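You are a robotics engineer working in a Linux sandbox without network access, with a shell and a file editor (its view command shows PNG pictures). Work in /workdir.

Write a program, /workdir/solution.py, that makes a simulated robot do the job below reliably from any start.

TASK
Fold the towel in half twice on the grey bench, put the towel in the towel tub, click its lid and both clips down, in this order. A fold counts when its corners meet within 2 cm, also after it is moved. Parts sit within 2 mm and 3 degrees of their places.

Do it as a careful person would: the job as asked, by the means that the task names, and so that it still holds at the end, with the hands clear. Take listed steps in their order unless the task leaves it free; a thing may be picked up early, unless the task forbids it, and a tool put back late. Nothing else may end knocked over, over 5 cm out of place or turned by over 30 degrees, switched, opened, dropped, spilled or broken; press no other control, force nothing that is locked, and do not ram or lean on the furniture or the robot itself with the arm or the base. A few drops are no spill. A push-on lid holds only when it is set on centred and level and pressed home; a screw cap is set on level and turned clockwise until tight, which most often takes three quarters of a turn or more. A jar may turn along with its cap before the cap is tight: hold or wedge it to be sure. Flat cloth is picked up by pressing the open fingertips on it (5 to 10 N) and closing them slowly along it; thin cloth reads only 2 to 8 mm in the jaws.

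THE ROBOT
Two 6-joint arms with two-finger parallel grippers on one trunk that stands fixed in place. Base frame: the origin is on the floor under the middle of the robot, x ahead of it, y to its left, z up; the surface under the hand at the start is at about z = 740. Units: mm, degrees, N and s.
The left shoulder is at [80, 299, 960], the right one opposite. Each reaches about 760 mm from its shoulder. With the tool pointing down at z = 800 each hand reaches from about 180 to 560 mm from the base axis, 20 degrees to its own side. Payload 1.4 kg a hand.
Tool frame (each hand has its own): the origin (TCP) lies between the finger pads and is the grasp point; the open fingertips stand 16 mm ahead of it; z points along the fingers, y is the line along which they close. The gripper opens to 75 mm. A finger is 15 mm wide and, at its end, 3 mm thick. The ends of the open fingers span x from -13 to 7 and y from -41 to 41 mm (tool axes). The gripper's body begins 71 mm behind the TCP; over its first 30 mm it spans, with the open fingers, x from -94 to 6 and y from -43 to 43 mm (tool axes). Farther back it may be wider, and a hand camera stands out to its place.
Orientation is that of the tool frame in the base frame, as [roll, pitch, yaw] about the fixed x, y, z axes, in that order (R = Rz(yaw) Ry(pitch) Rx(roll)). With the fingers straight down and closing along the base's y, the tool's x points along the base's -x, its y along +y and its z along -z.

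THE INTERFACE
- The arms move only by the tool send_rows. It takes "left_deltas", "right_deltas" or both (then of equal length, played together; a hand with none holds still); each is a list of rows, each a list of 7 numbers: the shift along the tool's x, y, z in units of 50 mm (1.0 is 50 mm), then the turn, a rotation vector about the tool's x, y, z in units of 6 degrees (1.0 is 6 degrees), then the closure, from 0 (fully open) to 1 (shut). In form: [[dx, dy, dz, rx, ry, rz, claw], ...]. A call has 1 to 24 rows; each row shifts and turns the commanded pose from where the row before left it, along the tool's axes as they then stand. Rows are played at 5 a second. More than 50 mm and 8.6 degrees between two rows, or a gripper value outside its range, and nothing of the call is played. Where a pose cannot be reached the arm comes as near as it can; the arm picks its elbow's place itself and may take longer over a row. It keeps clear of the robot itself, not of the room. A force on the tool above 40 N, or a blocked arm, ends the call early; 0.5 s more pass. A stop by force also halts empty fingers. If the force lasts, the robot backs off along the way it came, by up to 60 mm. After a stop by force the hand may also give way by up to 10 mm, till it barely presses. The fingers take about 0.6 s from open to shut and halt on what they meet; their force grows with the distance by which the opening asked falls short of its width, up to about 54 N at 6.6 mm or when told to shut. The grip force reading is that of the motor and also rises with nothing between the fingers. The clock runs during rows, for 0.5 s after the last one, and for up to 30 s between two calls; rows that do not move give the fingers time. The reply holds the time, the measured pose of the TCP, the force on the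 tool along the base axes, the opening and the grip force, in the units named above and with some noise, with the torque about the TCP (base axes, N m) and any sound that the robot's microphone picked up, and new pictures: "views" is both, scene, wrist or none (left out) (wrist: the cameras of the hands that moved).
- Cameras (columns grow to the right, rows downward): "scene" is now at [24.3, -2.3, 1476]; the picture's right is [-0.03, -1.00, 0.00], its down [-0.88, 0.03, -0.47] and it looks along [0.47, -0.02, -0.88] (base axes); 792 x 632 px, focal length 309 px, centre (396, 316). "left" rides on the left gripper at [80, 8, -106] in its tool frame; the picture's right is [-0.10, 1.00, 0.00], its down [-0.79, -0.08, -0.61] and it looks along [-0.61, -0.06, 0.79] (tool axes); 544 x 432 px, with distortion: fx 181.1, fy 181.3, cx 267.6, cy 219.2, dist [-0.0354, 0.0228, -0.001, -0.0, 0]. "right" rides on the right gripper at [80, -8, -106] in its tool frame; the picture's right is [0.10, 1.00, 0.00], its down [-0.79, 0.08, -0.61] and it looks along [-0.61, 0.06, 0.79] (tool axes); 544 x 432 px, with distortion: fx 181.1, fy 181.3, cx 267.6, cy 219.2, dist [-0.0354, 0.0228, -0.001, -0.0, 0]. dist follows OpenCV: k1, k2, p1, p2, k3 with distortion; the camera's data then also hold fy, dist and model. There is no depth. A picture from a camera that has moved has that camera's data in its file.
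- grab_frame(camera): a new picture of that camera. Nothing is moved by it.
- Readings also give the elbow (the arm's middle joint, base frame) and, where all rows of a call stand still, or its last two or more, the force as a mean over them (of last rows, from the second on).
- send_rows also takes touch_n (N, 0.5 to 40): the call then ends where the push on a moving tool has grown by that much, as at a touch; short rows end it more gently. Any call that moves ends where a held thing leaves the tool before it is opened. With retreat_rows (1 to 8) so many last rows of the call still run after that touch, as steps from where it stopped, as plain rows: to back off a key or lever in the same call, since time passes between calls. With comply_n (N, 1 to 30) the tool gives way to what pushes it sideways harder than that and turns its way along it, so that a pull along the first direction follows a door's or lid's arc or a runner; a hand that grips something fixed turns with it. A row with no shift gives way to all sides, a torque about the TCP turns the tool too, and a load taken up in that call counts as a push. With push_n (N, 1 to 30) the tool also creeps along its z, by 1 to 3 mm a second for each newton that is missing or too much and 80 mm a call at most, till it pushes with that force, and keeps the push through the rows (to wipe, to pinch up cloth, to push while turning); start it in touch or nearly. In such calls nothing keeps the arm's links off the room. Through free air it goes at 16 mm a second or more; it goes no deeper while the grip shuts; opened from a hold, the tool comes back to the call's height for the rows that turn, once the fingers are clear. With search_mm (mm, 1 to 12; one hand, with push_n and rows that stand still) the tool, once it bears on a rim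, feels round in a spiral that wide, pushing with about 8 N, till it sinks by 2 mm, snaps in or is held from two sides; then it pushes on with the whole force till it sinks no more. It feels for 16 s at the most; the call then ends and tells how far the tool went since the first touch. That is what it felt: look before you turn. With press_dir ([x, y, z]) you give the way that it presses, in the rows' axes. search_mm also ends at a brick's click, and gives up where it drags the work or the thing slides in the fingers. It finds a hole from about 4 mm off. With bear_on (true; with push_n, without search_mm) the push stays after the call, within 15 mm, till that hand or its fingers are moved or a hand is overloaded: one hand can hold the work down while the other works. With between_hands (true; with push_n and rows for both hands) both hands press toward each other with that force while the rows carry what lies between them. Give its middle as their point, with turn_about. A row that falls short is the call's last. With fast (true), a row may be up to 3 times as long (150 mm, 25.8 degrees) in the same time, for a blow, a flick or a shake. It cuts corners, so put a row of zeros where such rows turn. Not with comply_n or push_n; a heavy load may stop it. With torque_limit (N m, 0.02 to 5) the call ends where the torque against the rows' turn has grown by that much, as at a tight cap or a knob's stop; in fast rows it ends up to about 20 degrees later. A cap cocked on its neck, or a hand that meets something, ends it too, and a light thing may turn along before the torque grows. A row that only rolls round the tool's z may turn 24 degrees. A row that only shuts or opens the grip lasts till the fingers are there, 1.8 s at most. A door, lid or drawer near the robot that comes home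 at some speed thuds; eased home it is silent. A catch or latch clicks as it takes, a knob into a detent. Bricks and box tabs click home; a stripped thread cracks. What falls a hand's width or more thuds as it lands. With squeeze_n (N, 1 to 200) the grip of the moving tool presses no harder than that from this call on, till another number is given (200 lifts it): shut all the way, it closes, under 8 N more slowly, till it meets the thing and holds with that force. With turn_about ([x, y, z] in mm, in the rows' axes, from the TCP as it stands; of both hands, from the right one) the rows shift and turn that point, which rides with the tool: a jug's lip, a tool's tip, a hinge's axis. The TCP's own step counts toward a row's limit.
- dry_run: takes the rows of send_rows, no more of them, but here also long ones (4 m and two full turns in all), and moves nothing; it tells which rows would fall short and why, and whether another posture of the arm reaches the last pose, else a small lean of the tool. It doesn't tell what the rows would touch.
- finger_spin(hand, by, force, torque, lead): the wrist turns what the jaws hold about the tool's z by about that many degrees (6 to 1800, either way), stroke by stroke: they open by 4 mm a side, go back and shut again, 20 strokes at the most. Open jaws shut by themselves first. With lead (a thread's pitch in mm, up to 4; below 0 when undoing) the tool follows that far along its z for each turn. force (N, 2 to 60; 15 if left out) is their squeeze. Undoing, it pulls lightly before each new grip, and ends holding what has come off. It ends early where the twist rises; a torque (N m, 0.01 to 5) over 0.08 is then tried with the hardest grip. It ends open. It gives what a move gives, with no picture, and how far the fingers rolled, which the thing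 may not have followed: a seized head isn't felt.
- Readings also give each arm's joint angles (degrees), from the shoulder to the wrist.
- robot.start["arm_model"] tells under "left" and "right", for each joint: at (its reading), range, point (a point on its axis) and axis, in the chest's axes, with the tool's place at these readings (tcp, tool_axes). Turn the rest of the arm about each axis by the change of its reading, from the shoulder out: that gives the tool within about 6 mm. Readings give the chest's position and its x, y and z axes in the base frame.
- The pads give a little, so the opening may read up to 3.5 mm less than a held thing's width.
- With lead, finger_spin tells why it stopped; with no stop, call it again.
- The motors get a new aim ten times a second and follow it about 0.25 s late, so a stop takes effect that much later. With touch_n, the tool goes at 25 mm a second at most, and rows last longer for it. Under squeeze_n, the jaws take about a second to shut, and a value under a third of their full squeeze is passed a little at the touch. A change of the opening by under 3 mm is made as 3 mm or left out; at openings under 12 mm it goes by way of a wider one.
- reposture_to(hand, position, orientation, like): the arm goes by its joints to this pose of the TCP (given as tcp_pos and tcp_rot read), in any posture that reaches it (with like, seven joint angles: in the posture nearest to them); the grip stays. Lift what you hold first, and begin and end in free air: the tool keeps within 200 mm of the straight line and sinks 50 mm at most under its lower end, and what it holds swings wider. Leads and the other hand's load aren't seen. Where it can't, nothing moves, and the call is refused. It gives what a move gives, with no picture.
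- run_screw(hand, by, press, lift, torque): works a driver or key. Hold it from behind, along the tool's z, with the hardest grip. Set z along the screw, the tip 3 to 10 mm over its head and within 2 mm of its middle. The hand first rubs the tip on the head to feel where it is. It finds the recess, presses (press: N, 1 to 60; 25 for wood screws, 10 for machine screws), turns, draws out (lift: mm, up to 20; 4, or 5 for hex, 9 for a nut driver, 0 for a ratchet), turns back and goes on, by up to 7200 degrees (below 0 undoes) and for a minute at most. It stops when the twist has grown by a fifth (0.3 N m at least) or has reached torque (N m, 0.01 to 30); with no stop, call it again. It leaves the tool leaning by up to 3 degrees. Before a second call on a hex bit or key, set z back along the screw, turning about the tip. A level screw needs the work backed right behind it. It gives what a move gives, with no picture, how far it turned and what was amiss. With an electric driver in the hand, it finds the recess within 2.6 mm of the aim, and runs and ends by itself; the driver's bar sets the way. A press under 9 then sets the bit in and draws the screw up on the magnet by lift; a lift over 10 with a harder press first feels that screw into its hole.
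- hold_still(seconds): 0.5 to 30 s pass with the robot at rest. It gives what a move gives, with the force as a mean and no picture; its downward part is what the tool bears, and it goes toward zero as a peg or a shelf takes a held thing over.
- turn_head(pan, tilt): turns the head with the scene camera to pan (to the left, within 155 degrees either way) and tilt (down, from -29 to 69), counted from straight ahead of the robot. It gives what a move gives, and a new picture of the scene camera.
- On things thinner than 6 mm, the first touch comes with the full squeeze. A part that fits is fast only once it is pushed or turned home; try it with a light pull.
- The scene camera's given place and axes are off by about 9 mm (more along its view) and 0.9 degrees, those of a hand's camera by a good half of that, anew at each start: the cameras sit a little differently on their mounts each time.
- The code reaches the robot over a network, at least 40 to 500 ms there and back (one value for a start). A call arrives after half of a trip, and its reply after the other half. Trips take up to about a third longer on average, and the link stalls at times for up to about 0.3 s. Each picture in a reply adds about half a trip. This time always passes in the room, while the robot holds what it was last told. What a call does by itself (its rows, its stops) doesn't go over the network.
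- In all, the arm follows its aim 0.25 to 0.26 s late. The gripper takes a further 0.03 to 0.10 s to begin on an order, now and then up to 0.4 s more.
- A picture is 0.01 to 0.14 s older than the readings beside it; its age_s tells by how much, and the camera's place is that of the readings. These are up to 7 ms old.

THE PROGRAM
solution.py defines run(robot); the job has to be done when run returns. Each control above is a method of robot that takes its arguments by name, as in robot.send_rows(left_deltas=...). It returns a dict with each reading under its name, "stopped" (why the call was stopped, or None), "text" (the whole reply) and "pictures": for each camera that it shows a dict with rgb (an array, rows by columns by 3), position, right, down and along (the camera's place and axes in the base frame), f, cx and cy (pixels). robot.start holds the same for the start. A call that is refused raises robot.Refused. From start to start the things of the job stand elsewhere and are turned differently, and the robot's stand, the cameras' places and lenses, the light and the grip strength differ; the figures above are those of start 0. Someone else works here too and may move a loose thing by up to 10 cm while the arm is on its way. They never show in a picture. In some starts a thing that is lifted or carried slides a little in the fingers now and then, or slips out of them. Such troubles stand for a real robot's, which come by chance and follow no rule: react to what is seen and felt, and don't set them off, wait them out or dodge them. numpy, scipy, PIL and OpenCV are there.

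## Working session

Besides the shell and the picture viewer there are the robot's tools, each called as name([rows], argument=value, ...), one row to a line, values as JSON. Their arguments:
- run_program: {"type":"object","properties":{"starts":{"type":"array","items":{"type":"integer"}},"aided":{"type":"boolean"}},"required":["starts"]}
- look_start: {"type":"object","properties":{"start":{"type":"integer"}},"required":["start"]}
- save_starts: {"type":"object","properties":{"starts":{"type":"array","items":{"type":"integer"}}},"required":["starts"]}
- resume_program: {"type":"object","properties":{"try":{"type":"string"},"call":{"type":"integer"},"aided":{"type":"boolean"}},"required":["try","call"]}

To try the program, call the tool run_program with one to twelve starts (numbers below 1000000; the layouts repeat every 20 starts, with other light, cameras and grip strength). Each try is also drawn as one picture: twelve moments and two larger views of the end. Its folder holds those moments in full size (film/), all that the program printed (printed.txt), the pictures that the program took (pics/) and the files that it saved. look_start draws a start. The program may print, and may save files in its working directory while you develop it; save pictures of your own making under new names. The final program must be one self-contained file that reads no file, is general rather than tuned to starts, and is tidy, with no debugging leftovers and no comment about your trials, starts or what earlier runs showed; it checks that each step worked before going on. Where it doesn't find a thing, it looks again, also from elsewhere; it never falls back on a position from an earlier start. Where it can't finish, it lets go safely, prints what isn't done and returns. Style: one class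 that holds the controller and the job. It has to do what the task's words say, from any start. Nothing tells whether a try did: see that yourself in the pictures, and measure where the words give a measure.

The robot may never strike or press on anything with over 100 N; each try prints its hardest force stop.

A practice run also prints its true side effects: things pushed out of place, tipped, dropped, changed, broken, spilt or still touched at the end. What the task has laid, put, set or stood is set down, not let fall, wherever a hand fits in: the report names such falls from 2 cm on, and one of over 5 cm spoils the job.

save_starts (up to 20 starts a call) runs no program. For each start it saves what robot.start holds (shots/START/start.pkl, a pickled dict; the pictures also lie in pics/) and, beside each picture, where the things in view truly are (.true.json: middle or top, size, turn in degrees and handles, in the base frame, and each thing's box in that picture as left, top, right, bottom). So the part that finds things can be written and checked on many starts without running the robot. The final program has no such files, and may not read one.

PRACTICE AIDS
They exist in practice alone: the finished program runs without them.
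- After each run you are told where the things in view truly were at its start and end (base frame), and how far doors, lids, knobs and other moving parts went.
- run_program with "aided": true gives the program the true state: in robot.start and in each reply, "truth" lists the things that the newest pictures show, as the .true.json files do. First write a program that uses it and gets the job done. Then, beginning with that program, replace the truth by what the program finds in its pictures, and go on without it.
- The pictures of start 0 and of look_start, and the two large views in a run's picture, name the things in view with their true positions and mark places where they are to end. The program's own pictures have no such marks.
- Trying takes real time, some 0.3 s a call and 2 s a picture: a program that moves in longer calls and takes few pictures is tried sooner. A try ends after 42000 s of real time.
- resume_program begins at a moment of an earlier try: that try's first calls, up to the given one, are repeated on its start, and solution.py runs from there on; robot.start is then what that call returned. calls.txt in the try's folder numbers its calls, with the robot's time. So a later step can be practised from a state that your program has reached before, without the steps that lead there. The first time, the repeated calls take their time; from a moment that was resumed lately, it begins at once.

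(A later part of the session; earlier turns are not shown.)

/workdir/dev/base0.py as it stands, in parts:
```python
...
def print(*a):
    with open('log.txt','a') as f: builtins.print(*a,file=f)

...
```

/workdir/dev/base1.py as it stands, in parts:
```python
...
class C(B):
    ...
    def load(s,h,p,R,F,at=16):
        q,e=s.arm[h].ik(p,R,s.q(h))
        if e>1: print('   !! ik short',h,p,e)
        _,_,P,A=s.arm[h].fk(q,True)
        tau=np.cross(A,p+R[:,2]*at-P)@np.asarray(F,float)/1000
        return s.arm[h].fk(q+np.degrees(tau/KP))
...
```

run_program(starts=[7103,4014,6003,427732,4002,6004,8006,8011,8015,8017,8000,8009], aided=true)

```text
start 7103: the program ran to its end; ended at 304 s after 127 calls; force stops 0; side effects: none; picture: runs/105_start7103/film.png
truly, at the start (base frame, mm): towel middle [463.0, -212.0, 742.0], its own corners [[319.0, -388.0, 743.0], [600.0, -389.0, 741.0], [613.0, -38.0, 741.0], [318.0, -35.0, 741.0]], 95% lying open; grey bench top [519.0, 250.0, 740.0], turned -90.0 degrees; towel tub top [652.0, 154.0, 744.0], turned 69.0 degrees; towel tub middle [652.0, 154.0, 769.0], turned 69.0 degrees; blue tub lid middle [389.0, 155.0, 758.0], turned -90.0 degrees; left tub clip middle [389.0, 288.0, 754.0], turned to 99.9 degrees (shut 0.0, open 100.0); right tub clip middle [389.0, 22.0, 754.0], turned to 99.9 degrees (shut 0.0, open 100.0); crumpled t-shirt middle [422.0, 445.0, 770.0], its own corners (two of the hem, then the upper outer ends) [[345.0, 465.0, 742.0], [411.0, 416.0, 744.0], [410.0, 359.0, 741.0], [367.0, 534.0, 741.0]], the middle of its top edge [521.0, 420.0, 749.0], 18% lying open
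truly, at the end (base frame, mm): grey bench top [519.0, 250.0, 740.0], turned -90.0 degrees; towel tub middle [650.0, 138.0, 769.0], turned 68.0 degrees; blue tub lid middle [650.0, 138.0, 808.0], turned -112.0 degrees; crumpled t-shirt middle [422.0, 445.0, 770.0], its own corners (two of the hem, then the upper outer ends) [[345.0, 465.0, 742.0], [411.0, 416.0, 744.0], [410.0, 359.0, 741.0], [367.0, 534.0, 741.0]], the middle of its top edge [521.0, 420.0, 749.0], 18% lying open; folded orange t-shirt middle [422.0, 735.0, 771.0], turned -89.0 degrees; folded orange t-shirt middle [431.0, 728.0, 750.0], turned -91.0 degrees
truly, parts that move: left tub clip turns from 0 (shut) to 100 (open) degrees: 99.9 at the start, -0 to 99.9 on the way, -0 at the end; right tub clip turns from 0 (shut) to 100 (open) degrees: 99.9 at the start, -0 to 99.9 on the way, -0 at the end; mailer front wall turns from 90 (shut) to 0 (open) degrees: 0 at the start, 0 to 0 on the way, 0 at the end
The towel lies folded in the tub, and the lid and both clips are down.

start 4014: the program ran to its end; ended at 275 s after 124 calls; force stops 0; side effects: none; picture: runs/105_start4014/film.png
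truly, at the start (base frame, mm): towel middle [414.0, -149.0, 742.0], its own corners [[266.0, -321.0, 743.0], [546.0, -330.0, 741.0], [569.0, 21.0, 741.0], [274.0, 32.0, 741.0]], 94% lying open; grey bench top [519.0, 300.0, 740.0], turned -90.0 degrees; towel tub top [643.0, 203.0, 744.0], turned -171.0 degrees; towel tub middle [643.0, 203.0, 769.0], turned -171.0 degrees; blue tub lid middle [380.0, 209.0, 758.0], turned -91.0 degrees; crumpled t-shirt middle [422.0, 495.0, 770.0], its own corners (two of the hem, then the upper outer ends) [[345.0, 515.0, 742.0], [411.0, 466.0, 744.0], [410.0, 409.0, 741.0], [367.0, 584.0, 741.0]], the middle of its top edge [521.0, 470.0, 749.0], 18% lying open; left tub clip middle [383.0, 341.0, 754.0], turned to 99.9 degrees (shut 0.0, open 100.0); right tub clip middle [378.0, 76.0, 754.0], turned to 99.9 degrees (shut 0.0, open 100.0); folded orange t-shirt middle [422.0, 785.0, 771.0], turned -89.0 degrees; folded orange t-shirt middle [431.0, 778.0, 750.0], turned -91.0 degrees
truly, at the end (base frame, mm): grey bench top [519.0, 300.0, 740.0], turned -90.0 degrees; towel tub middle [636.0, 193.0, 769.0], turned -171.0 degrees; blue tub lid middle [636.0, 193.0, 808.0], turned 9.0 degrees; crumpled t-shirt middle [422.0, 495.0, 770.0], its own corners (two of the hem, then the upper outer ends) [[345.0, 515.0, 742.0], [411.0, 466.0, 744.0], [410.0, 409.0, 741.0], [367.0, 584.0, 741.0]], the middle of its top edge [521.0, 470.0, 749.0], 18% lying open; folded orange t-shirt middle [422.0, 785.0, 771.0], turned -89.0 degrees; folded orange t-shirt middle [431.0, 778.0, 750.0], turned -91.0 degrees
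truly, parts that move: left tub clip turns from 0 (shut) to 100 (open) degrees: 99.9 at the start, -0 to 99.9 on the way, -0 at the end; right tub clip turns from 0 (shut) to 100 (open) degrees: 99.9 at the start, -0 to 99.9 on the way, -0 at the end; mailer front wall turns from 90 (shut) to 0 (open) degrees: 0 at the start, 0 to 0 on the way, 0 at the end
The towel lies folded in the tub, and the lid and both clips are down.

start 6003: the program ran to its end; ended at 317 s after 151 calls; force stops 0; side effects: none; picture: runs/105_start6003/film.png
truly, at the start (base frame, mm): towel middle [463.0, -212.0, 742.0], its own corners [[319.0, -388.0, 743.0], [600.0, -389.0, 741.0], [613.0, -38.0, 741.0], [318.0, -35.0, 741.0]], 95% lying open; grey bench top [519.0, 250.0, 740.0], turned -90.0 degrees; towel tub top [652.0, 154.0, 744.0], turned 69.0 degrees; towel tub middle [652.0, 154.0, 769.0], turned 69.0 degrees; blue tub lid middle [389.0, 155.0, 758.0], turned -90.0 degrees; crumpled t-shirt middle [422.0, 445.0, 770.0], its own corners (two of the hem, then the upper outer ends) [[345.0, 465.0, 742.0], [411.0, 416.0, 744.0], [410.0, 359.0, 741.0], [367.0, 534.0, 741.0]], the middle of its top edge [521.0, 420.0, 749.0], 18% lying open; left tub clip middle [389.0, 288.0, 754.0], turned to 99.9 degrees (shut 0.0, open 100.0); right tub clip middle [389.0, 22.0, 754.0], turned to 99.9 degrees (shut 0.0, open 100.0); folded orange t-shirt middle [422.0, 735.0, 771.0], turned -89.0 degrees; folded orange t-shirt middle [431.0, 728.0, 750.0], turned -91.0 degrees
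truly, at the end (base frame, mm): grey bench top [519.0, 250.0, 740.0], turned -90.0 degrees; towel tub middle [651.0, 135.0, 769.0], turned 68.0 degrees; blue tub lid middle [651.0, 135.0, 808.0], turned -112.0 degrees; crumpled t-shirt middle [422.0, 445.0, 770.0], its own corners (two of the hem, then the upper outer ends) [[345.0, 465.0, 742.0], [411.0, 416.0, 744.0], [410.0, 359.0, 741.0], [367.0, 534.0, 741.0]], the middle of its top edge [521.0, 420.0, 749.0], 18% lying open; folded orange t-shirt middle [422.0, 735.0, 771.0], turned -89.0 degrees; folded orange t-shirt middle [431.0, 728.0, 750.0], turned -91.0 degrees
truly, parts that move: left tub clip turns from 0 (shut) to 100 (open) degrees: 99.9 at the start, -0 to 99.9 on the way, -0 at the end; right tub clip turns from 0 (shut) to 100 (open) degrees: 99.9 at the start, -0 to 99.9 on the way, -0 at the end; mailer right front ear turns from 90 (shut) to 0 (open) degrees: -0 at the start, -0 to -0 on the way, -0 at the end; mailer front wall turns from 90 (shut) to 0 (open) degrees: 0 at the start, 0 to 0 on the way, 0 at the end
The towel lies folded in the tub, and the lid and both clips are down.

start 427732: the program ran to its end; ended at 242 s after 107 calls; force stops 1, the hardest at 40 N; side effects: none; picture: runs/105_start427732/film.png
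truly, at the start (base frame, mm): towel middle [360.0, -105.0, 742.0], its own corners [[204.0, -270.0, 743.0], [483.0, -292.0, 741.0], [522.0, 57.0, 741.0], [228.0, 82.0, 741.0]], 94% lying open; grey bench top [469.0, 350.0, 740.0], turned -90.0 degrees; towel tub top [602.0, 313.0, 744.0], turned -81.0 degrees; towel tub middle [602.0, 313.0, 769.0], turned -81.0 degrees; blue tub lid middle [350.0, 229.0, 758.0], turned -92.0 degrees; left tub clip middle [355.0, 362.0, 754.0], turned to 99.9 degrees (shut 0.0, open 100.0); right tub clip middle [345.0, 97.0, 754.0], turned to 99.9 degrees (shut 0.0, open 100.0); crumpled t-shirt middle [372.0, 545.0, 770.0], its own corners (two of the hem, then the upper outer ends) [[295.0, 565.0, 742.0], [361.0, 516.0, 744.0], [360.0, 459.0, 741.0], [317.0, 634.0, 741.0]], the middle of its top edge [471.0, 520.0, 749.0], 18% lying open
truly, at the end (base frame, mm): towel middle [389.0, -49.0, 748.0], its own corners [[450.0, 44.0, 750.0], [451.0, 42.0, 745.0], [451.0, 39.0, 753.0], [454.0, 42.0, 751.0]], 26% lying open; grey bench top [469.0, 350.0, 740.0], turned -90.0 degrees; towel tub top [387.0, -40.0, 744.0], turned -90.0 degrees; towel tub middle [387.0, -40.0, 769.0], turned -90.0 degrees; blue tub lid middle [296.0, 292.0, 758.0], turned -92.0 degrees; crumpled t-shirt middle [372.0, 545.0, 770.0], its own corners (two of the hem, then the upper outer ends) [[295.0, 565.0, 742.0], [361.0, 516.0, 744.0], [360.0, 459.0, 741.0], [317.0, 634.0, 741.0]], the middle of its top edge [471.0, 520.0, 749.0], 18% lying open; left tub clip middle [301.0, 425.0, 754.0], turned to 99.9 degrees (shut 0.0, open 100.0); folded orange t-shirt middle [372.0, 835.0, 771.0], turned -89.0 degrees; folded orange t-shirt middle [381.0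, 828.0, 750.0], turned -91.0 degrees
truly, parts that move: left tub clip turns from 0 (shut) to 100 (open) degrees: 99.9 at the start, 99.9 to 99.9 on the way, 99.9 at the end; right tub clip turns from 0 (shut) to 100 (open) degrees: 99.9 at the start, 99.9 to 99.9 on the way, 99.9 at the end
Stopped: the arm was stopped: stopped in row 2 (right hand): the force on the tool passed its limit at 40 N (the readings are from after the stop); the commanded pose is now the measured one. Not done: put it in the tub, click the lid on, click both clips down, slide the tub back.

start 4002: the program ran to its end; ended at 258 s after 123 calls; force stops 0; side effects: none; picture: runs/105_start4002/film.png
truly, at the start (base frame, mm): towel middle [339.0, -205.0, 742.0], its own corners [[197.0, -382.0, 743.0], [477.0, -381.0, 741.0], [488.0, -30.0, 741.0], [193.0, -29.0, 741.0]], 95% lying open; grey bench top [419.0, 250.0, 740.0], turned -90.0 degrees; towel tub top [569.0, 120.0, 744.0], turned 92.0 degrees; towel tub middle [569.0, 120.0, 769.0], turned 92.0 degrees; blue tub lid middle [284.0, 181.0, 758.0], turned -87.0 degrees; crumpled t-shirt middle [322.0, 445.0, 770.0], its own corners (two of the hem, then the upper outer ends) [[245.0, 465.0, 742.0], [311.0, 416.0, 744.0], [310.0, 359.0, 741.0], [267.0, 534.0, 741.0]], the middle of its top edge [421.0, 420.0, 749.0], 18% lying open; left tub clip middle [278.0, 313.0, 754.0], turned to 99.9 degrees (shut 0.0, open 100.0); right tub clip middle [290.0, 49.0, 754.0], turned to 99.9 degrees (shut 0.0, open 100.0); folded orange t-shirt middle [322.0, 735.0, 771.0], turned -89.0 degrees; folded orange t-shirt middle [331.0, 728.0, 750.0], turned -91.0 degrees
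truly, at the end (base frame, mm): grey bench top [419.0, 250.0, 740.0], turned -90.0 degrees; towel tub middle [558.0, 108.0, 769.0], turned 92.0 degrees; blue tub lid middle [558.0, 108.0, 808.0], turned -88.0 degrees; crumpled t-shirt middle [322.0, 445.0, 770.0], its own corners (two of the hem, then the upper outer ends) [[245.0, 465.0, 742.0], [311.0, 416.0, 744.0], [310.0, 359.0, 741.0], [267.0, 534.0, 741.0]], the middle of its top edge [421.0, 420.0, 749.0], 18% lying open; folded orange t-shirt middle [322.0, 735.0, 771.0], turned -89.0 degrees; folded orange t-shirt middle [331.0, 728.0, 750.0], turned -91.0 degrees
truly, parts that move: left tub clip turns from 0 (shut) to 100 (open) degrees: 99.9 at the start, -0 to 99.9 on the way, -0 at the end; right tub clip turns from 0 (shut) to 100 (open) degrees: 99.9 at the start, -0 to 99.9 on the way, -0 at the end
The towel lies folded in the tub, and the lid and both clips are down.

start 6004: the program ran to its end; ended at 297 s after 131 calls; force stops 0; side effects: none; picture: runs/105_start6004/film.png
truly, at the start (base frame, mm): towel middle [389.0, -155.0, 742.0], its own corners [[247.0, -332.0, 743.0], [527.0, -331.0, 741.0], [538.0, 20.0, 741.0], [243.0, 21.0, 741.0]], 95% lying open; grey bench top [469.0, 300.0, 740.0], turned -90.0 degrees; towel tub top [599.0, 161.0, 744.0], turned 96.0 degrees; towel tub middle [599.0, 161.0, 769.0], turned 96.0 degrees; blue tub lid middle [336.0, 170.0, 758.0], turned -86.0 degrees; right tub clip middle [345.0, 38.0, 754.0], turned to 99.9 degrees (shut 0.0, open 100.0); left tub clip middle [328.0, 303.0, 754.0], turned to 99.9 degrees (shut 0.0, open 100.0); crumpled t-shirt middle [372.0, 495.0, 770.0], its own corners (two of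 the hem, then the upper outer ends) [[295.0, 515.0, 742.0], [361.0, 466.0, 744.0], [360.0, 409.0, 741.0], [317.0, 584.0, 741.0]], the middle of its top edge [471.0, 470.0, 749.0], 18% lying open
truly, at the end (base frame, mm): grey bench top [469.0, 300.0, 740.0], turned -90.0 degrees; towel tub middle [589.0, 160.0, 769.0], turned 97.0 degrees; blue tub lid middle [589.0, 160.0, 808.0], turned -83.0 degrees; crumpled t-shirt middle [372.0, 495.0, 770.0], its own corners (two of the hem, then the upper outer ends) [[295.0, 515.0, 742.0], [361.0, 466.0, 744.0], [360.0, 409.0, 741.0], [317.0, 584.0, 741.0]], the middle of its top edge [471.0, 470.0, 749.0], 18% lying open; folded orange t-shirt middle [372.0, 785.0, 771.0], turned -89.0 degrees; folded orange t-shirt middle [381.0, 778.0, 750.0], turned -91.0 degrees
truly, parts that move: right tub clip turns from 0 (shut) to 100 (open) degrees: 99.9 at the start, -0 to 99.9 on the way, -0 at the end; left tub clip turns from 0 (shut) to 100 (open) degrees: 99.9 at the start, -0 to 99.9 on the way, -0 at the end
The towel lies folded in the tub, and the lid and both clips are down.

start 8006: the program ran to its end; ended at 295 s after 131 calls; force stops 0; side effects: none; picture: runs/105_start8006/film.png
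truly, at the start (base frame, mm): towel middle [389.0, -155.0, 742.0], its own corners [[247.0, -332.0, 743.0], [527.0, -331.0, 741.0], [538.0, 20.0, 741.0], [243.0, 21.0, 741.0]], 95% lying open; grey bench top [469.0, 300.0, 740.0], turned -90.0 degrees; towel tub top [614.0, 160.0, 744.0], turned 168.0 degrees; towel tub middle [614.0, 160.0, 769.0], turned 168.0 degrees; blue tub lid middle [332.0, 173.0, 758.0], turned -92.0 degrees; right tub clip middle [327.0, 40.0, 754.0], turned to 99.9 degrees (shut 0.0, open 100.0); left tub clip middle [337.0, 305.0, 754.0], turned to 99.9 degrees (shut 0.0, open 100.0); crumpled t-shirt middle [372.0, 495.0, 770.0], its own corners (two of the hem, then the upper outer ends) [[295.0, 515.0, 742.0], [361.0, 466.0, 744.0], [360.0, 409.0, 741.0], [317.0, 584.0, 741.0]], the middle of its top edge [471.0, 470.0, 749.0], 18% lying open
truly, at the end (base frame, mm): grey bench top [469.0, 300.0, 740.0], turned -90.0 degrees; towel tub middle [607.0, 154.0, 769.0], turned 167.0 degrees; blue tub lid middle [607.0, 154.0, 808.0], turned -13.0 degrees; crumpled t-shirt middle [372.0, 495.0, 770.0], its own corners (two of the hem, then the upper outer ends) [[295.0, 515.0, 742.0], [361.0, 466.0, 744.0], [360.0, 409.0, 741.0], [317.0, 584.0, 741.0]], the middle of its top edge [471.0, 470.0, 749.0], 18% lying open; folded orange t-shirt middle [372.0, 785.0, 771.0], turned -89.0 degrees; folded orange t-shirt middle [381.0, 778.0, 750.0], turned -91.0 degrees
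truly, parts that move: right tub clip turns from 0 (shut) to 100 (open) degrees: 99.9 at the start, -0 to 99.9 on the way, -0 at the end; left tub clip turns from 0 (shut) to 100 (open) degrees: 99.9 at the start, -0 to 99.9 on the way, -0 at the end
The towel lies folded in the tub, and the lid and both clips are down.

start 8011: the program ran to its end; ended at 330 s after 141 calls; force stops 0; side effects: none; picture: runs/105_start8011/film.png
truly, at the start (base frame, mm): towel middle [461.0, -158.0, 742.0], its own corners [[324.0, -340.0, 743.0], [605.0, -330.0, 741.0], [604.0, 22.0, 741.0], [309.0, 13.0, 741.0]], 94% lying open; grey bench top [519.0, 300.0, 740.0], turned -90.0 degrees; towel tub top [653.0, 190.0, 744.0], turned -9.0 degrees; towel tub middle [653.0, 190.0, 769.0], turned -9.0 degrees; blue tub lid middle [387.0, 178.0, 758.0], turned -91.0 degrees; left tub clip middle [389.0, 311.0, 754.0], turned to 99.9 degrees (shut 0.0, open 100.0); right tub clip middle [384.0, 46.0, 754.0], turned to 99.9 degrees (shut 0.0, open 100.0); crumpled t-shirt middle [422.0, 495.0, 770.0], its own corners (two of the hem, then the upper outer ends) [[345.0, 515.0, 742.0], [411.0, 466.0, 744.0], [410.0, 409.0, 741.0], [367.0, 584.0, 741.0]], the middle of its top edge [521.0, 470.0, 749.0], 18% lying open
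truly, at the end (base frame, mm): grey bench top [519.0, 300.0, 740.0], turned -90.0 degrees; towel tub middle [651.0, 174.0, 769.0], turned -10.0 degrees; blue tub lid middle [651.0, 174.0, 808.0], turned -10.0 degrees; crumpled t-shirt middle [422.0, 495.0, 770.0], its own corners (two of the hem, then the upper outer ends) [[345.0, 515.0, 742.0], [411.0, 466.0, 744.0], [410.0, 409.0, 741.0], [367.0, 584.0, 741.0]], the middle of its top edge [521.0, 470.0, 749.0], 18% lying open; folded orange t-shirt middle [422.0, 785.0, 771.0], turned -89.0 degrees; folded orange t-shirt middle [431.0, 778.0, 750.0], turned -91.0 degrees
truly, parts that move: left tub clip turns from 0 (shut) to 100 (open) degrees: 99.9 at the start, -0 to 99.9 on the way, -0 at the end; right tub clip turns from 0 (shut) to 100 (open) degrees: 99.9 at the start, -0 to 99.9 on the way, -0 at the end; mailer right front ear turns from 90 (shut) to 0 (open) degrees: -0 at the start, -0 to -0 on the way, -0 at the end; mailer front wall turns from 90 (shut) to 0 (open) degrees: 0 at the start, 0 to 0 on the way, 0 at the end
The towel lies folded in the tub, and the lid and both clips are down.

start 8015: the program ran to its end; ended at 314 s after 138 calls; force stops 0; side effects: none; picture: runs/105_start8015/film.png
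truly, at the start (base frame, mm): towel middle [518.0, -155.0, 742.0], its own corners [[375.0, -332.0, 743.0], [656.0, -332.0, 741.0], [667.0, 20.0, 741.0], [372.0, 21.0, 741.0]], 94% lying open; grey bench top [569.0, 300.0, 740.0], turned -90.0 degrees; towel tub top [696.0, 251.0, 744.0], turned 6.0 degrees; towel tub middle [696.0, 251.0, 769.0], turned 6.0 degrees; blue tub lid middle [429.0, 185.0, 758.0], turned -84.0 degrees; crumpled t-shirt middle [472.0, 495.0, 770.0], its own corners (two of the hem, then the upper outer ends) [[395.0, 515.0, 742.0], [461.0, 466.0, 744.0], [460.0, 409.0, 741.0], [417.0, 584.0, 741.0]], the middle of its top edge [571.0, 470.0, 749.0], 18% lying open; right tub clip middle [442.0, 53.0, 754.0], turned to 99.9 degrees (shut 0.0, open 100.0); left tub clip middle [416.0, 316.0, 754.0], turned to 99.9 degrees (shut 0.0, open 100.0); folded orange t-shirt middle [472.0, 785.0, 771.0], turned -89.0 degrees; folded orange t-shirt middle [481.0, 778.0, 750.0], turned -91.0 degrees
truly, at the end (base frame, mm): grey bench top [569.0, 300.0, 740.0], turned -90.0 degrees; towel tub middle [688.0, 246.0, 769.0], turned 6.0 degrees; blue tub lid middle [688.0, 246.0, 808.0], turned 6.0 degrees; crumpled t-shirt middle [472.0, 495.0, 770.0], its own corners (two of the hem, then the upper outer ends) [[395.0, 515.0, 742.0], [461.0, 466.0, 744.0], [460.0, 409.0, 741.0], [417.0, 584.0, 741.0]], the middle of its top edge [571.0, 470.0, 749.0], 18% lying open; folded orange t-shirt middle [472.0, 785.0, 771.0], turned -89.0 degrees; folded orange t-shirt middle [481.0, 778.0, 750.0], turned -91.0 degrees
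truly, parts that move: right tub clip turns from 0 (shut) to 100 (open) degrees: 99.9 at the start, -0 to 99.9 on the way, -0 at the end; left tub clip turns from 0 (shut) to 100 (open) degrees: 99.9 at the start, -0 to 99.9 on the way, -0 at the end; mailer right front ear turns from 90 (shut) to 0 (open) degrees: -0 at the start, -0 to -0 on the way, -0 at the end; mailer front wall turns from 90 (shut) to 0 (open) degrees: 0 at the start, 0 to 0 on the way, 0 at the end
The towel lies folded in the tub, and the lid and both clips are down.

start 8017: the program ran to its end; ended at 279 s after 133 calls; force stops 0; side effects: none; picture: runs/105_start8017/film.png
truly, at the start (base frame, mm): towel middle [428.0, -167.0, 742.0], its own corners [[268.0, -328.0, 743.0], [547.0, -357.0, 741.0], [594.0, -9.0, 741.0], [301.0, 23.0, 741.0]], 94% lying open; grey bench top [469.0, 250.0, 740.0], turned -90.0 degrees; towel tub top [607.0, 186.0, 744.0], turned -84.0 degrees; towel tub middle [607.0, 186.0, 769.0], turned -84.0 degrees; blue tub lid middle [346.0, 156.0, 758.0], turned -89.0 degrees; crumpled t-shirt middle [372.0, 445.0, 770.0], its own corners (two of the hem, then the upper outer ends) [[295.0, 465.0, 742.0], [361.0, 416.0, 744.0], [360.0, 359.0, 741.0], [317.0, 534.0, 741.0]], the middle of its top edge [471.0, 420.0, 749.0], 18% lying open; left tub clip middle [343.0, 288.0, 754.0], turned to 99.9 degrees (shut 0.0, open 100.0); right tub clip middle [349.0, 23.0, 754.0], turned to 99.9 degrees (shut 0.0, open 100.0); folded orange t-shirt middle [372.0, 735.0, 771.0], turned -89.0 degrees; folded orange t-shirt middle [381.0, 728.0, 750.0], turned -91.0 degrees
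truly, at the end (base frame, mm): grey bench top [469.0, 250.0, 740.0], turned -90.0 degrees; towel tub middle [592.0, 184.0, 769.0], turned -83.0 degrees; blue tub lid middle [592.0, 184.0, 808.0], turned -83.0 degrees; crumpled t-shirt middle [372.0, 445.0, 770.0], its own corners (two of the hem, then the upper outer ends) [[295.0, 465.0, 742.0], [361.0, 416.0, 744.0], [360.0, 359.0, 741.0], [317.0, 534.0, 741.0]], the middle of its top edge [471.0, 420.0, 749.0], 18% lying open; folded orange t-shirt middle [372.0, 735.0, 771.0], turned -89.0 degrees; folded orange t-shirt middle [381.0, 728.0, 750.0], turned -91.0 degrees
truly, parts that move: left tub clip turns from 0 (shut) to 100 (open) degrees: 99.9 at the start, -0 to 99.9 on the way, -0 at the end; right tub clip turns from 0 (shut) to 100 (open) degrees: 99.9 at the start, -0 to 99.9 on the way, -0 at the end
The towel lies folded in the tub, and the lid and both clips are down.

start 8000: the program ran to its end; ended at 330 s after 127 calls; force stops 0; side effects: none; picture: runs/105_start8000/film.png
truly, at the start (base frame, mm): towel middle [389.0, -105.0, 742.0], its own corners [[247.0, -282.0, 743.0], [527.0, -281.0, 741.0], [538.0, 70.0, 741.0], [243.0, 71.0, 741.0]], 95% lying open; grey bench top [469.0, 350.0, 740.0], turned -90.0 degrees; towel tub top [608.0, 284.0, 744.0], turned -103.0 degrees; towel tub middle [608.0, 284.0, 769.0], turned -103.0 degrees; blue tub lid middle [340.0, 230.0, 758.0], turned 95.0 degrees; left tub clip middle [352.0, 98.0, 754.0], turned to 99.8 degrees (shut 0.0, open 100.0); right tub clip middle [328.0, 362.0, 754.0], turned to 99.8 degrees (shut 0.0, open 100.0); crumpled t-shirt middle [372.0, 545.0, 770.0], its own corners (two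 of the hem, then the upper outer ends) [[295.0, 565.0, 742.0], [361.0, 516.0, 744.0], [360.0, 459.0, 741.0], [317.0, 634.0, 741.0]], the middle of its top edge [471.0, 520.0, 749.0], 18% lying open
truly, at the end (base frame, mm): grey bench top [469.0, 350.0, 740.0], turned -90.0 degrees; towel tub middle [603.0, 276.0, 769.0], turned -103.0 degrees; blue tub lid middle [603.0, 276.0, 808.0], turned 77.0 degrees; crumpled t-shirt middle [372.0, 545.0, 770.0], its own corners (two of the hem, then the upper outer ends) [[295.0, 565.0, 742.0], [361.0, 516.0, 744.0], [360.0, 459.0, 741.0], [317.0, 634.0, 741.0]], the middle of its top edge [471.0, 520.0, 749.0], 18% lying open; folded orange t-shirt middle [372.0, 835.0, 771.0], turned -89.0 degrees; folded orange t-shirt middle [381.0, 828.0, 750.0], turned -91.0 degrees
truly, parts that move: left tub clip turns from 0 (shut) to 100 (open) degrees: 99.8 at the start, -0 to 99.8 on the way, -0 at the end; right tub clip turns from 0 (shut) to 100 (open) degrees: 99.8 at the start, -0 to 99.8 on the way, -0 at the end
The towel lies folded in the tub, and the lid and both clips are down.

start 8009: the program ran to its end; ended at 304 s after 135 calls; force stops 0; side effects: none; picture: runs/105_start8009/film.png
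truly, at the start (base frame, mm): towel middle [477.0, -39.0, 742.0], its own corners [[327.0, -210.0, 743.0], [607.0, -221.0, 741.0], [634.0, 129.0, 741.0], [339.0, 143.0, 741.0]], 94% lying open; grey bench top [519.0, 400.0, 740.0], turned -90.0 degrees; towel tub top [657.0, 331.0, 744.0], turned -100.0 degrees; towel tub middle [657.0, 331.0, 769.0], turned -100.0 degrees; blue tub lid middle [384.0, 353.0, 758.0], turned -88.0 degrees; right tub clip middle [388.0, 221.0, 754.0], turned to 99.9 degrees (shut 0.0, open 100.0); left tub clip middle [380.0, 486.0, 754.0], turned to 99.9 degrees (shut 0.0, open 100.0); crumpled t-shirt middle [422.0, 595.0, 770.0], its own corners (two of the hem, then the upper outer ends) [[345.0, 615.0, 742.0], [411.0, 566.0, 744.0], [410.0, 509.0, 741.0], [367.0, 684.0, 741.0]], the middle of its top edge [521.0, 570.0, 749.0], 18% lying open
truly, at the end (base frame, mm): grey bench top [519.0, 400.0, 740.0], turned -90.0 degrees; towel tub middle [657.0, 312.0, 769.0], turned -102.0 degrees; blue tub lid middle [657.0, 312.0, 808.0], turned -102.0 degrees; crumpled t-shirt middle [422.0, 595.0, 770.0], its own corners (two of the hem, then the upper outer ends) [[345.0, 615.0, 742.0], [411.0, 566.0, 744.0], [410.0, 509.0, 741.0], [367.0, 684.0, 741.0]], the middle of its top edge [521.0, 570.0, 749.0], 18% lying open; folded orange t-shirt middle [422.0, 885.0, 771.0], turned -89.0 degrees; folded orange t-shirt middle [431.0, 878.0, 750.0], turned -91.0 degrees
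truly, parts that move: right tub clip turns from 0 (shut) to 100 (open) degrees: 99.9 at the start, -0 to 99.9 on the way, -0 at the end; left tub clip turns from 0 (shut) to 100 (open) degrees: 99.9 at the start, -0 to 99.9 on the way, -0 at the end; mailer front wall turns from 90 (shut) to 0 (open) degrees: 0 at the start, 0 to 0 on the way, 0 at the end
The towel lies folded in the tub, and the lid and both clips are down.
```

```bash
cd /workdir/runs/105_start427732; tail -45 log.txt | cut -c1-260
```

```text
#69 t151 r483 second_fold  r(397 -99 55) e5 o30.0 | d 7 5 6 9 x9 c0(345 -72 745) c3(339 -73 743) top 761
#70 t154 r484 see_folded  r(422 -139 108) e2 o75.0 | 
    find_bench_end ((394 -310 740) -1.2)
    box ((403 135 6.0) -1.9 (152 177))
    see_folded ((405 222 6.0) 178)
#72 t158 r488 slide_folded  r(406 -174 19.9) e2 o75.0 | 
#74 t167 r530 slide_folded  r(402 -240 24.5) e7 o75.0 | d 7 5 6 10 x10 c0(494 -312 745) c3(500 -311 742) top 761
#75 t170 r533 see_folded  r(429 -281 107) e3 o75.0 | 
    find_bench_end ((403 -314 740) -1.2)
    box ((406 74 6.0) 2.7 (150 176))
    see_folded ((410 -13.1 6.0) 2.7)
#77 t173 r535 slide_folded  r(404 -253 19.2) e2 o75.0 | 
#78 t176 r548 slide_folded  r(404 -260 23.4) e7 o75.0 | d 7 6 7 14 x12 c0(496 -321 743) c3(501 -320 738) top 760
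#79 t178 r549 see_folded  r(434 -279 106) e4 o75.0 | 
    find_bench_end ((408 -316 740) -1.2)
    box ((411 68 6.0) 0.15 (150 175))
    see_folded ((411 -19.2 6.0) 0.15)
    refine (scene (tub) 0.88)(609 307 98)
    box ((299 290 750) -3.1 (222 237))
    refine (scene (lid) 0.80)(301 291 -0.00 -0.00 0.00 87)
#82 t183 r554 take_tub  l(574 353 136) e3 o45.9 | 
    refine (left (tub) 0.88)(609 307 98)
#84 t186 r558 take_tub  l(564 413 33) e2 o2.8 | tub(603 310 769 -81 0)
#85 t189 r563 take_hems  r(425 -352 -0.58) e4 o75.0 | tub(602 310 769 -81 0)
#86 t194 r572 take_hems  r(427 -320 -4.2) e6 o24.0 | tub(602 311 769 -81 0)
#87 t197 r586 take_hems  r(429 -318 4.0) e4 o4.8 | d 5 4 7 10 x10 c0(497 -321 757) c3(501 -322 751) top 759
#88 t198 r592 take_hems  r(428 -315 19.6) e6 o4.7 | d 5 4 10 12 x13 c0(495 -316 774) c3(498 -320 765) top 775
    take_hems (428 (18.1 17.1 -2.0))
#89 t203 r616 take_packet  r(430 -226 235) e8 o4.7 | d 5 11 6 17 x13 c0(488 -206 993) c3(494 -209 992) top 993
    take_packet (158 15.0)
#91 t211 r654 fetch_tub  l(360 41 34) e3 o2.8 | d 5 10 7 17 x13 c0(489 -206 995) c3(495 -210 993) top 995 tub(387 -64 769 -90 0)
#92 t214 r664 release  l(357 45 128) e6 o29.7 | 
    refine (left (tub) 0.75)(387 -68 89)
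#94 t218 r681 park  l(260 560 236) e4 o29.7 | 
    refine (scene (tub) 0.86)(385 -69 89)
#97 t220 r692 lay_packet  r(396 -125 240) e3 o4.7 | d 5 11 7 17 x13 c0(451 -104 998) c3(457 -108 997) top 999
    refine (scene (tub) 0.65)(385 -69 89)
#101 t228 r728 lay_packet  r(397 -16.8 15.4) e3 o4.8 | d 8 9 6 20 x13 c0(449 8.0 771) c3(454 4.0 772) top 777
   >> 102 ['stopped in row 2 (right hand): the force on the tool passed its limit at 40 N (the readings are from after the stop); the commanded pose is now the me']
PRINT Stopped: the arm was stopped: stopped in row 2 (right hand): the force on the tool passed its limit at 40 N (the readings are from after the stop); the commanded pose is now the measured one. Not done: put it in the tub, click the lid on, click both clip
#103 t232 r749 release  l(259 559 315) e5 o75.0 | d 7 5 3 13 x10 c0(450 19.0 765) c3(453 17.0 766) top 776 tub(387 -59 769 -90 0)
#104 t234 r758 park  l(259 560 242) e2 o75.0 | 
#105 t237 r771 release  r(397 -18.0 90) e4 o74.9 | d 5 4 4 8 x6 c0(450 44 750) c3(454 42 751) top 775 tub(387 -40 769 -90 0)
#106 t241 r773 park  r(259 -561 237) e3 o74.9 | 
END d 5 4 4 8 x6 c0(450 44 750) c3(454 42 751) top 775 tub(387 -40 769 -90 0) lid(296 292 750 -92 0) clips 100 100
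```

```bash
cd /workdir/dev; sed -n 300,520p core.py
```

```text
        self.casts = {name: colour_cast(picture["rgb"]) for name, picture in robot.start["pictures"].items()}
        self.mounts, self.sent, self.aim = {}, {}, {}
        self.heard = ""
        self.tracing = self.bench = self.homes = self.grip = self.held = None
        self.sides, self.slack, self.insets, self.layers = {}, {}, dict.fromkeys(HANDS, PINCH_INSETS[0]), 1
        self.hems = self.hem_tilt = self.drape = None
        for hand in HANDS:
            self.take_over(hand, robot.start[hand + "_opening"])

    # ---- Kinematics ----

    def forward(self, hand, q):
        """The fingertips' pose at these joint angles, with each joint's point and axis."""
        arm = self.arms[hand]
        R, shift, points, axes = np.eye(3), np.zeros(3), [], []
        for point, axis, angle in zip(arm["points"], arm["axes"], q - arm["at"]):
            points.append(R @ point + shift)
            axes.append(R @ axis)
            R = R @ turned(axis * angle)
            shift = points[-1] - R @ point
        return R @ arm["tip"] + shift, R @ arm["R"], np.array(points), np.array(axes)

    def inverse(self, hand, p, R, q):
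        """The joint angles near q that give this pose, and by how much they miss it; the lean gives way first."""
        low, high = np.maximum(self.arms[hand]["range"][:, 0] + 3, LEAST_BEND), self.arms[hand]["range"][:, 1] - 3
        for _ in range(40):
            now, axes_now, points, axes = self.forward(hand, q)
            miss = np.r_[p - now, 70 * np.radians(turn_of(R @ axes_now.T))]
            slopes = np.vstack([np.cross(axes, now - points).T, 70 * axes.T])
            for _ in range(2):
                step = np.degrees(np.linalg.solve(slopes.T @ slopes + 9 * np.eye(6), slopes.T @ miss))
                slopes[:, ((q <= low) & (step < 0)) | ((q >= high) & (step > 0))] = 0
            if np.abs(step).max() < 0.005:
                break
            q = np.clip(q + step * min(1, 20 / np.abs(step).max()), low, high)
        return q, np.linalg.norm(miss)

    def read_pose(self, hand):
        R = Rotation.from_euler("xyz", self.reply[hand + "_tcp_rot"], degrees=True).as_matrix()
        return self.reply[hand + "_tcp_pos"] + TIP * R[:, 2], R

    def joints(self, hand):
        return self.inverse(hand, *self.read_pose(hand), np.array(self.reply[hand + "_joint angles"])[JOINTS])[0]

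    def joint_errors(self, hand, q, state):
        """True joint angles less the read ones: an offset each, and a sag under the arm's weight."""
        tip, R, points, axes = self.forward(hand, q)
        levers = -np.cross(axes, tip - R @ [40, 0, 120] - points)[1:5, 2] / [300, 300, 100, 100]
        figures = state[self.slots[hand]]
        return figures[:6] + np.r_[0, figures[6:] * levers, 0]

    def pose(self, hand):
        q = self.joints(hand)
        return self.forward(hand, q + self.joint_errors(hand, q, self.state))[:2]

    # ---- Motion ----

    def take_over(self, hand, opening, force=NO_FORCE):
        """Go on from where the hand is, as the robot does at the start and where a call is cut short."""
        p, R = self.pose(hand)
        aim = self.aim[hand] = dict(p=p, R=R, opening=opening, force=force)
        self.sent[hand] = self.order(hand, aim, self.joints(hand))[0] if force.any() else self.read_pose(hand)

    def order(self, hand, aim, q):
        """The pose to ask for so that the soft arm stands at the aim and pushes with the aim's force."""
        q, _ = self.inverse(hand, aim["p"], aim["R"], q)
        tip, _, points, axes = self.forward(hand, q)
        wound = np.cross(axes, tip - points) @ aim["force"] / STIFFNESS
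        return self.forward(hand, q - self.joint_errors(hand, q, self.state) + wound)[:2], q

    def move(self, step=30.0, turn=7.0, hold=0, squeeze=None, **paths):
        """Lead the named hands through their waypoints; what a waypoint leaves out stays.

        Gives False where a hand loses what it holds on the way, or presses too hard."""
        paths = {hand: path if isinstance(path, list) else [path] for hand, path in paths.items()}
        aims = [{hand: self.aim[hand] for hand in paths}]
        for k in range(max(map(len, paths.values()))):
            old = aims[-1]
            new = {hand: {**old[hand], **path[min(k, len(path) - 1)]} for hand, path in paths.items()}
            turns = {hand: turn_of(new[hand]["R"] @ old[hand]["R"].T) for hand in paths}
            count = int(np.ceil(max(max(np.linalg.norm(new[h]["p"] - old[h]["p"]) / step,
                                        np.linalg.norm(new[h]["force"] - old[h]["force"]) / 2.0,
                                        np.linalg.norm(turns[h]) / turn, 1) for h in paths) - 1e-6))
            for t in np.arange(1, count + 1) / count:
                aims.append({h: {key: turned(turns[h] * t) @ value if key == "R" else value + (new[h][key] - value) * t
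                                 for key, value in old[h].items()} for h in paths})
        aims = aims[1:] + aims[-1:] * hold
        while aims:
            played = self.play(aims[:24], dict(squeeze_n=squeeze) if squeeze else {})
            if "left the tool" in self.reply["text"]:
                if min(map(self.opening, paths)) < EMPTY:
                    return False
            elif self.reply["stopped"]:
                if any(aim["force"].any() for aim in aims[played - 1].values()):
                    return False
                raise RuntimeError(f"the arm was stopped: {self.reply['stopped']}")
            aims = aims[played:] or aims[-1:] * bool(self.reply["stopped"])
        return True

    def play(self, aims, options):
        """Send one call's worth of aims. Gives how many of them were played."""
        rows = {}
        for hand in aims[0]:
            q, rows[hand + "_deltas"] = self.joints(hand), []
            p, R = self.sent[hand]
            for aim in aims:
                (to_p, to_R), q = self.order(hand, aim[hand], q)
                shift, turn = R.T @ (to_p - TIP * to_R[:, 2] - p) + TIP * Z, turn_of(R.T @ to_R)
                part = 1 / max(1, np.linalg.norm(shift) / 49.5, np.linalg.norm(turn) / 8.5)
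                claw = np.clip(1 - aim[hand]["opening"] / FULL_OPENING, 0, 1)
                rows[hand + "_deltas"].append(np.r_[shift * part / 50, turn * part / 6, claw].tolist())
                tcp, R = p + R @ (shift * part - TIP * Z), R @ turned(turn * part)
                p = tcp + TIP * R[:, 2]
            self.sent[hand], self.aim[hand] = (p, R), aims[-1][hand]
        self.reply = self.robot.send_rows(**rows, **options)
        self.heard += " ".join(re.findall(r"heard.*", self.reply["text"]))
        cut = re.search(r"(?:stopped in|out of reach.*?) row (\d+)", self.reply["text"])
        played, stopped = max(1, int(cut[1])) if cut else len(aims), self.reply["stopped"]
        if stopped:
            self.sent = {hand: self.read_pose(hand) for hand in HANDS}
        if cut or stopped:
            for hand, aim in aims[played - 1].items():
                self.take_over(hand, self.aim[hand]["opening"], NO_FORCE if stopped else aim["force"])
        return played

    def opening(self, hand):
        return self.reply[hand + "_opening"]

    def swing(self, hand, p):
        return heading(p - self.arms[hand]["points"][0])

    def reaches(self, hand, p, R):
        q, miss = self.inverse(hand, p, R, np.array([0, 30, 80, 60, 90, 0.0]))
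        return miss < 0.5 and q[2] > 46 and abs(q[3]) < 78 and 15 < q[4] < 165 and abs(q[5]) < WRIST_TURN

    def attitude(self, hand, points, yaw, tilt=0, roll=0):
        """The hand's axes, tilted as little more than asked as it takes to reach all these points."""
        for more in range(0, 60, 3):
            R = facing(yaw, tilt + more, roll)
            if all(self.reaches(hand, p, R) for p in points):
                return R
        raise RuntimeError(f"the {hand} hand cannot reach {np.round(points[0])}")

    def waypoint(self, hand, p, yaw, tilt=0, roll=0):
        return dict(p=p, R=self.attitude(hand, [p], yaw, tilt, roll), force=NO_FORCE)

    def travel(self, **goals):
        """Go to these waypoints over everything that stands on the bench, and come to rest.

        A hand that ends far off has lost count in a call that was cut short, and goes on from where it is."""
        paths = {}
        for hand, goal in goals.items():
            start = self.aim[hand]["p"]
            level = max(start[2], goal["p"][2], BENCH + min(130, np.linalg.norm(goal["p"] - start)))
            paths[hand] = [dict(p=np.r_[start[:2], min(level, BENCH + 130)] if start[2] < BENCH + 130 else start),
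                           {**goal, "p": np.r_[goal["p"][:2], min(level, goal["p"][2] + 70)]}, goal]
        self.move(45, 8, hold=2, **paths)
        for hand, goal in goals.items():
            if np.linalg.norm(self.read_pose(hand)[0] - self.sent[hand][0]) > 8:
                self.sent[hand] = self.read_pose(hand)
                self.move(hold=3, **{hand: goal})

    def park(self, *hands):
        self.travel(**{hand: dict(p=np.array([260, 560 * SIDE[hand], 980.0]), R=facing(50 * SIDE[hand]))
                       for hand in hands})

    def release(self, *hands, opening=FULL_OPENING, lift=80):
        """Stop pressing, open the jaws, and rise."""
        self.move(25, hold=1, **{hand: [dict(force=NO_FORCE), dict(opening=opening), {},
                                        dict(p=self.aim[hand]["p"] + Z * lift)] for hand in hands})

    # ---- Cameras ----

    def view(self, name, picture=None):
        """A picture of the named camera, a new one unless it is given, with what is needed to place it."""
        picture = picture or self.robot.grab_frame(camera=name)["pictures"][name]
        K = np.array([[picture["f"], 0, picture["cx"]], [0, picture.get("fy", picture["f"]), picture["cy"]], [0, 0, 1]])
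        R = turned(turn_of(np.array([picture["right"], picture["down"], picture["along"]]).T))
        view = dict(name=name, K=K, D=np.array(picture.get("dist", [0] * 5), float), R=R,
                    p=np.array(picture["position"], float), image=white_balanced(picture["rgb"], self.casts[name]))
        if name in HANDS:
            view.update(q=self.joints(name), play=np.zeros(6))
            if name not in self.mounts:
                self.find_mount(view)
        return view

    def camera(self, view, state=None):
        """The view, placed where its camera truly was."""
        state = np.r_[self.state, view.get("play", np.zeros(6))] if state is None else state
        name = view["name"]
        if name == "scene":
            error = state[self.slots[name]]
            return {**view, "p": view["p"] + view["R"] @ error[:3], "R": view["R"] @ turned(error[3:])}
        p, R = self.forward(name, view["q"] + self.joint_errors(name, view["q"], state) + state[-6:])[:2]
        return {**view, "p": p + R @ self.mounts[name][0], "R": R @ self.mounts[name][1]}

    def find_mount(self, view):
        """Find how a hand's camera sits on it from the edges of the gripper in its picture."""
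        hand = view["name"]
        R, p = self.read_pose(hand)[1].T @ view["R"], np.array(CAMERA_MOUNT[hand])
        jaws = GRIPPER_EDGES[:, :1] * Y * (self.reply[hand + "_opening"] - FULL_OPENING) / 2
        mirror = (1, 1, 1) if hand == "left" else (1, -1, 1)
        first, last = (GRIPPER_EDGES[:, 1:4] + jaws) * mirror, (GRIPPER_EDGES[:, 4:] + jaws) * mirror
        points, tangents = np.linspace(first, last, 7).reshape(-1, 3), np.tile(unit(last - first), (7, 1))
        image = np.sqrt(view["image"] * 255)

        def placed(x):
            return {**view, "p": p + x[:3], "R": turned(x[3:]) @ R}

        normals = across(placed(np.zeros(6)), points, tangents)[1]
        down, right = np.gradient(cv2.GaussianBlur(image, (0, 0), 1.5), axis=(0, 1))
        shifts = np.stack(np.meshgrid(*[np.arange(-14.4, 14.5, 1.2)] * 3), -1).reshape(-1, 3)
        pixels = np.rint(project(placed(np.zeros(6)), points - shifts[:, None])).astype(int)
        u, v = np.moveaxis(np.clip(pixels, 0, np.array(image.shape[1::-1]) - 1), -1, 0)
        contrast = np.linalg.norm(right[v, u] * normals[:, :1] + down[v, u] * normals[:, 1:], axis=-1)
        x = np.r_[shifts[np.minimum(contrast, 15).sum(1).argmax()], 0, 0, 0]
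        for reach in (4, 3, 2, 1.5):
            pixels, normals = across(placed(x), points, tangents)
            offsets = np.arange(-reach - 2, reach + 2.1, 0.5)
            strips = sample(image, pixels[:, None] + normals[:, None] * offsets[:, None])
            slope = np.linalg.norm(ndimage.gaussian_filter1d(strips, 1.6, axis=1, order=1), axis=-1)
```

```bash
cd /workdir/runs/105_start427732; python3 - <<'E'
import pickle,numpy as np
np.set_printoptions(precision=2,suppress=True,linewidth=200)
L,snaps=pickle.load(open('log.pkl','rb'))
for i in range(95,len(L)):
    n,k,r=L[i]
    print(i,n,{a:(len(b) if isinstance(b,list) else b) for a,b in k.items()},'t',r['t'],'pos',r['right_tcp_pos'],r['right_tcp_rot'],'F',r['right_wrist_force'],'T',r['right_wrist_torque'],'o',r['right_opening'],r['right_grip_force'],r['stopped'], 'q',r['right_joint angles'])
print(L[102][2]['text'])
print(np.array(L[102][1]['right_deltas']))
for i in (100,101,102):
  for x in L[i][2].get('truth') or []:
    if 'tub' in x['name'] or x['name']=='towel': print(i,x)
E
ls pics | tail -12; ls film
```

```text
117_left.json
117_left.png
119_scene.json
119_scene.png
121_right.json
121_right.png
122_scene.json
122_scene.png
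125_right.json
125_right.png
132_scene.json
132_scene.png
00_0s.png
01_16s.png
02_39s.png
03_53s.png
04_81s.png
05_99s.png
06_122s.png
07_151s.png
08_178s.png
09_203s.png
10_221s.png
11_242s.pngTraceback (most recent call last):
  File "<stdin>", line 6, in <module>
KeyError: 't'
```

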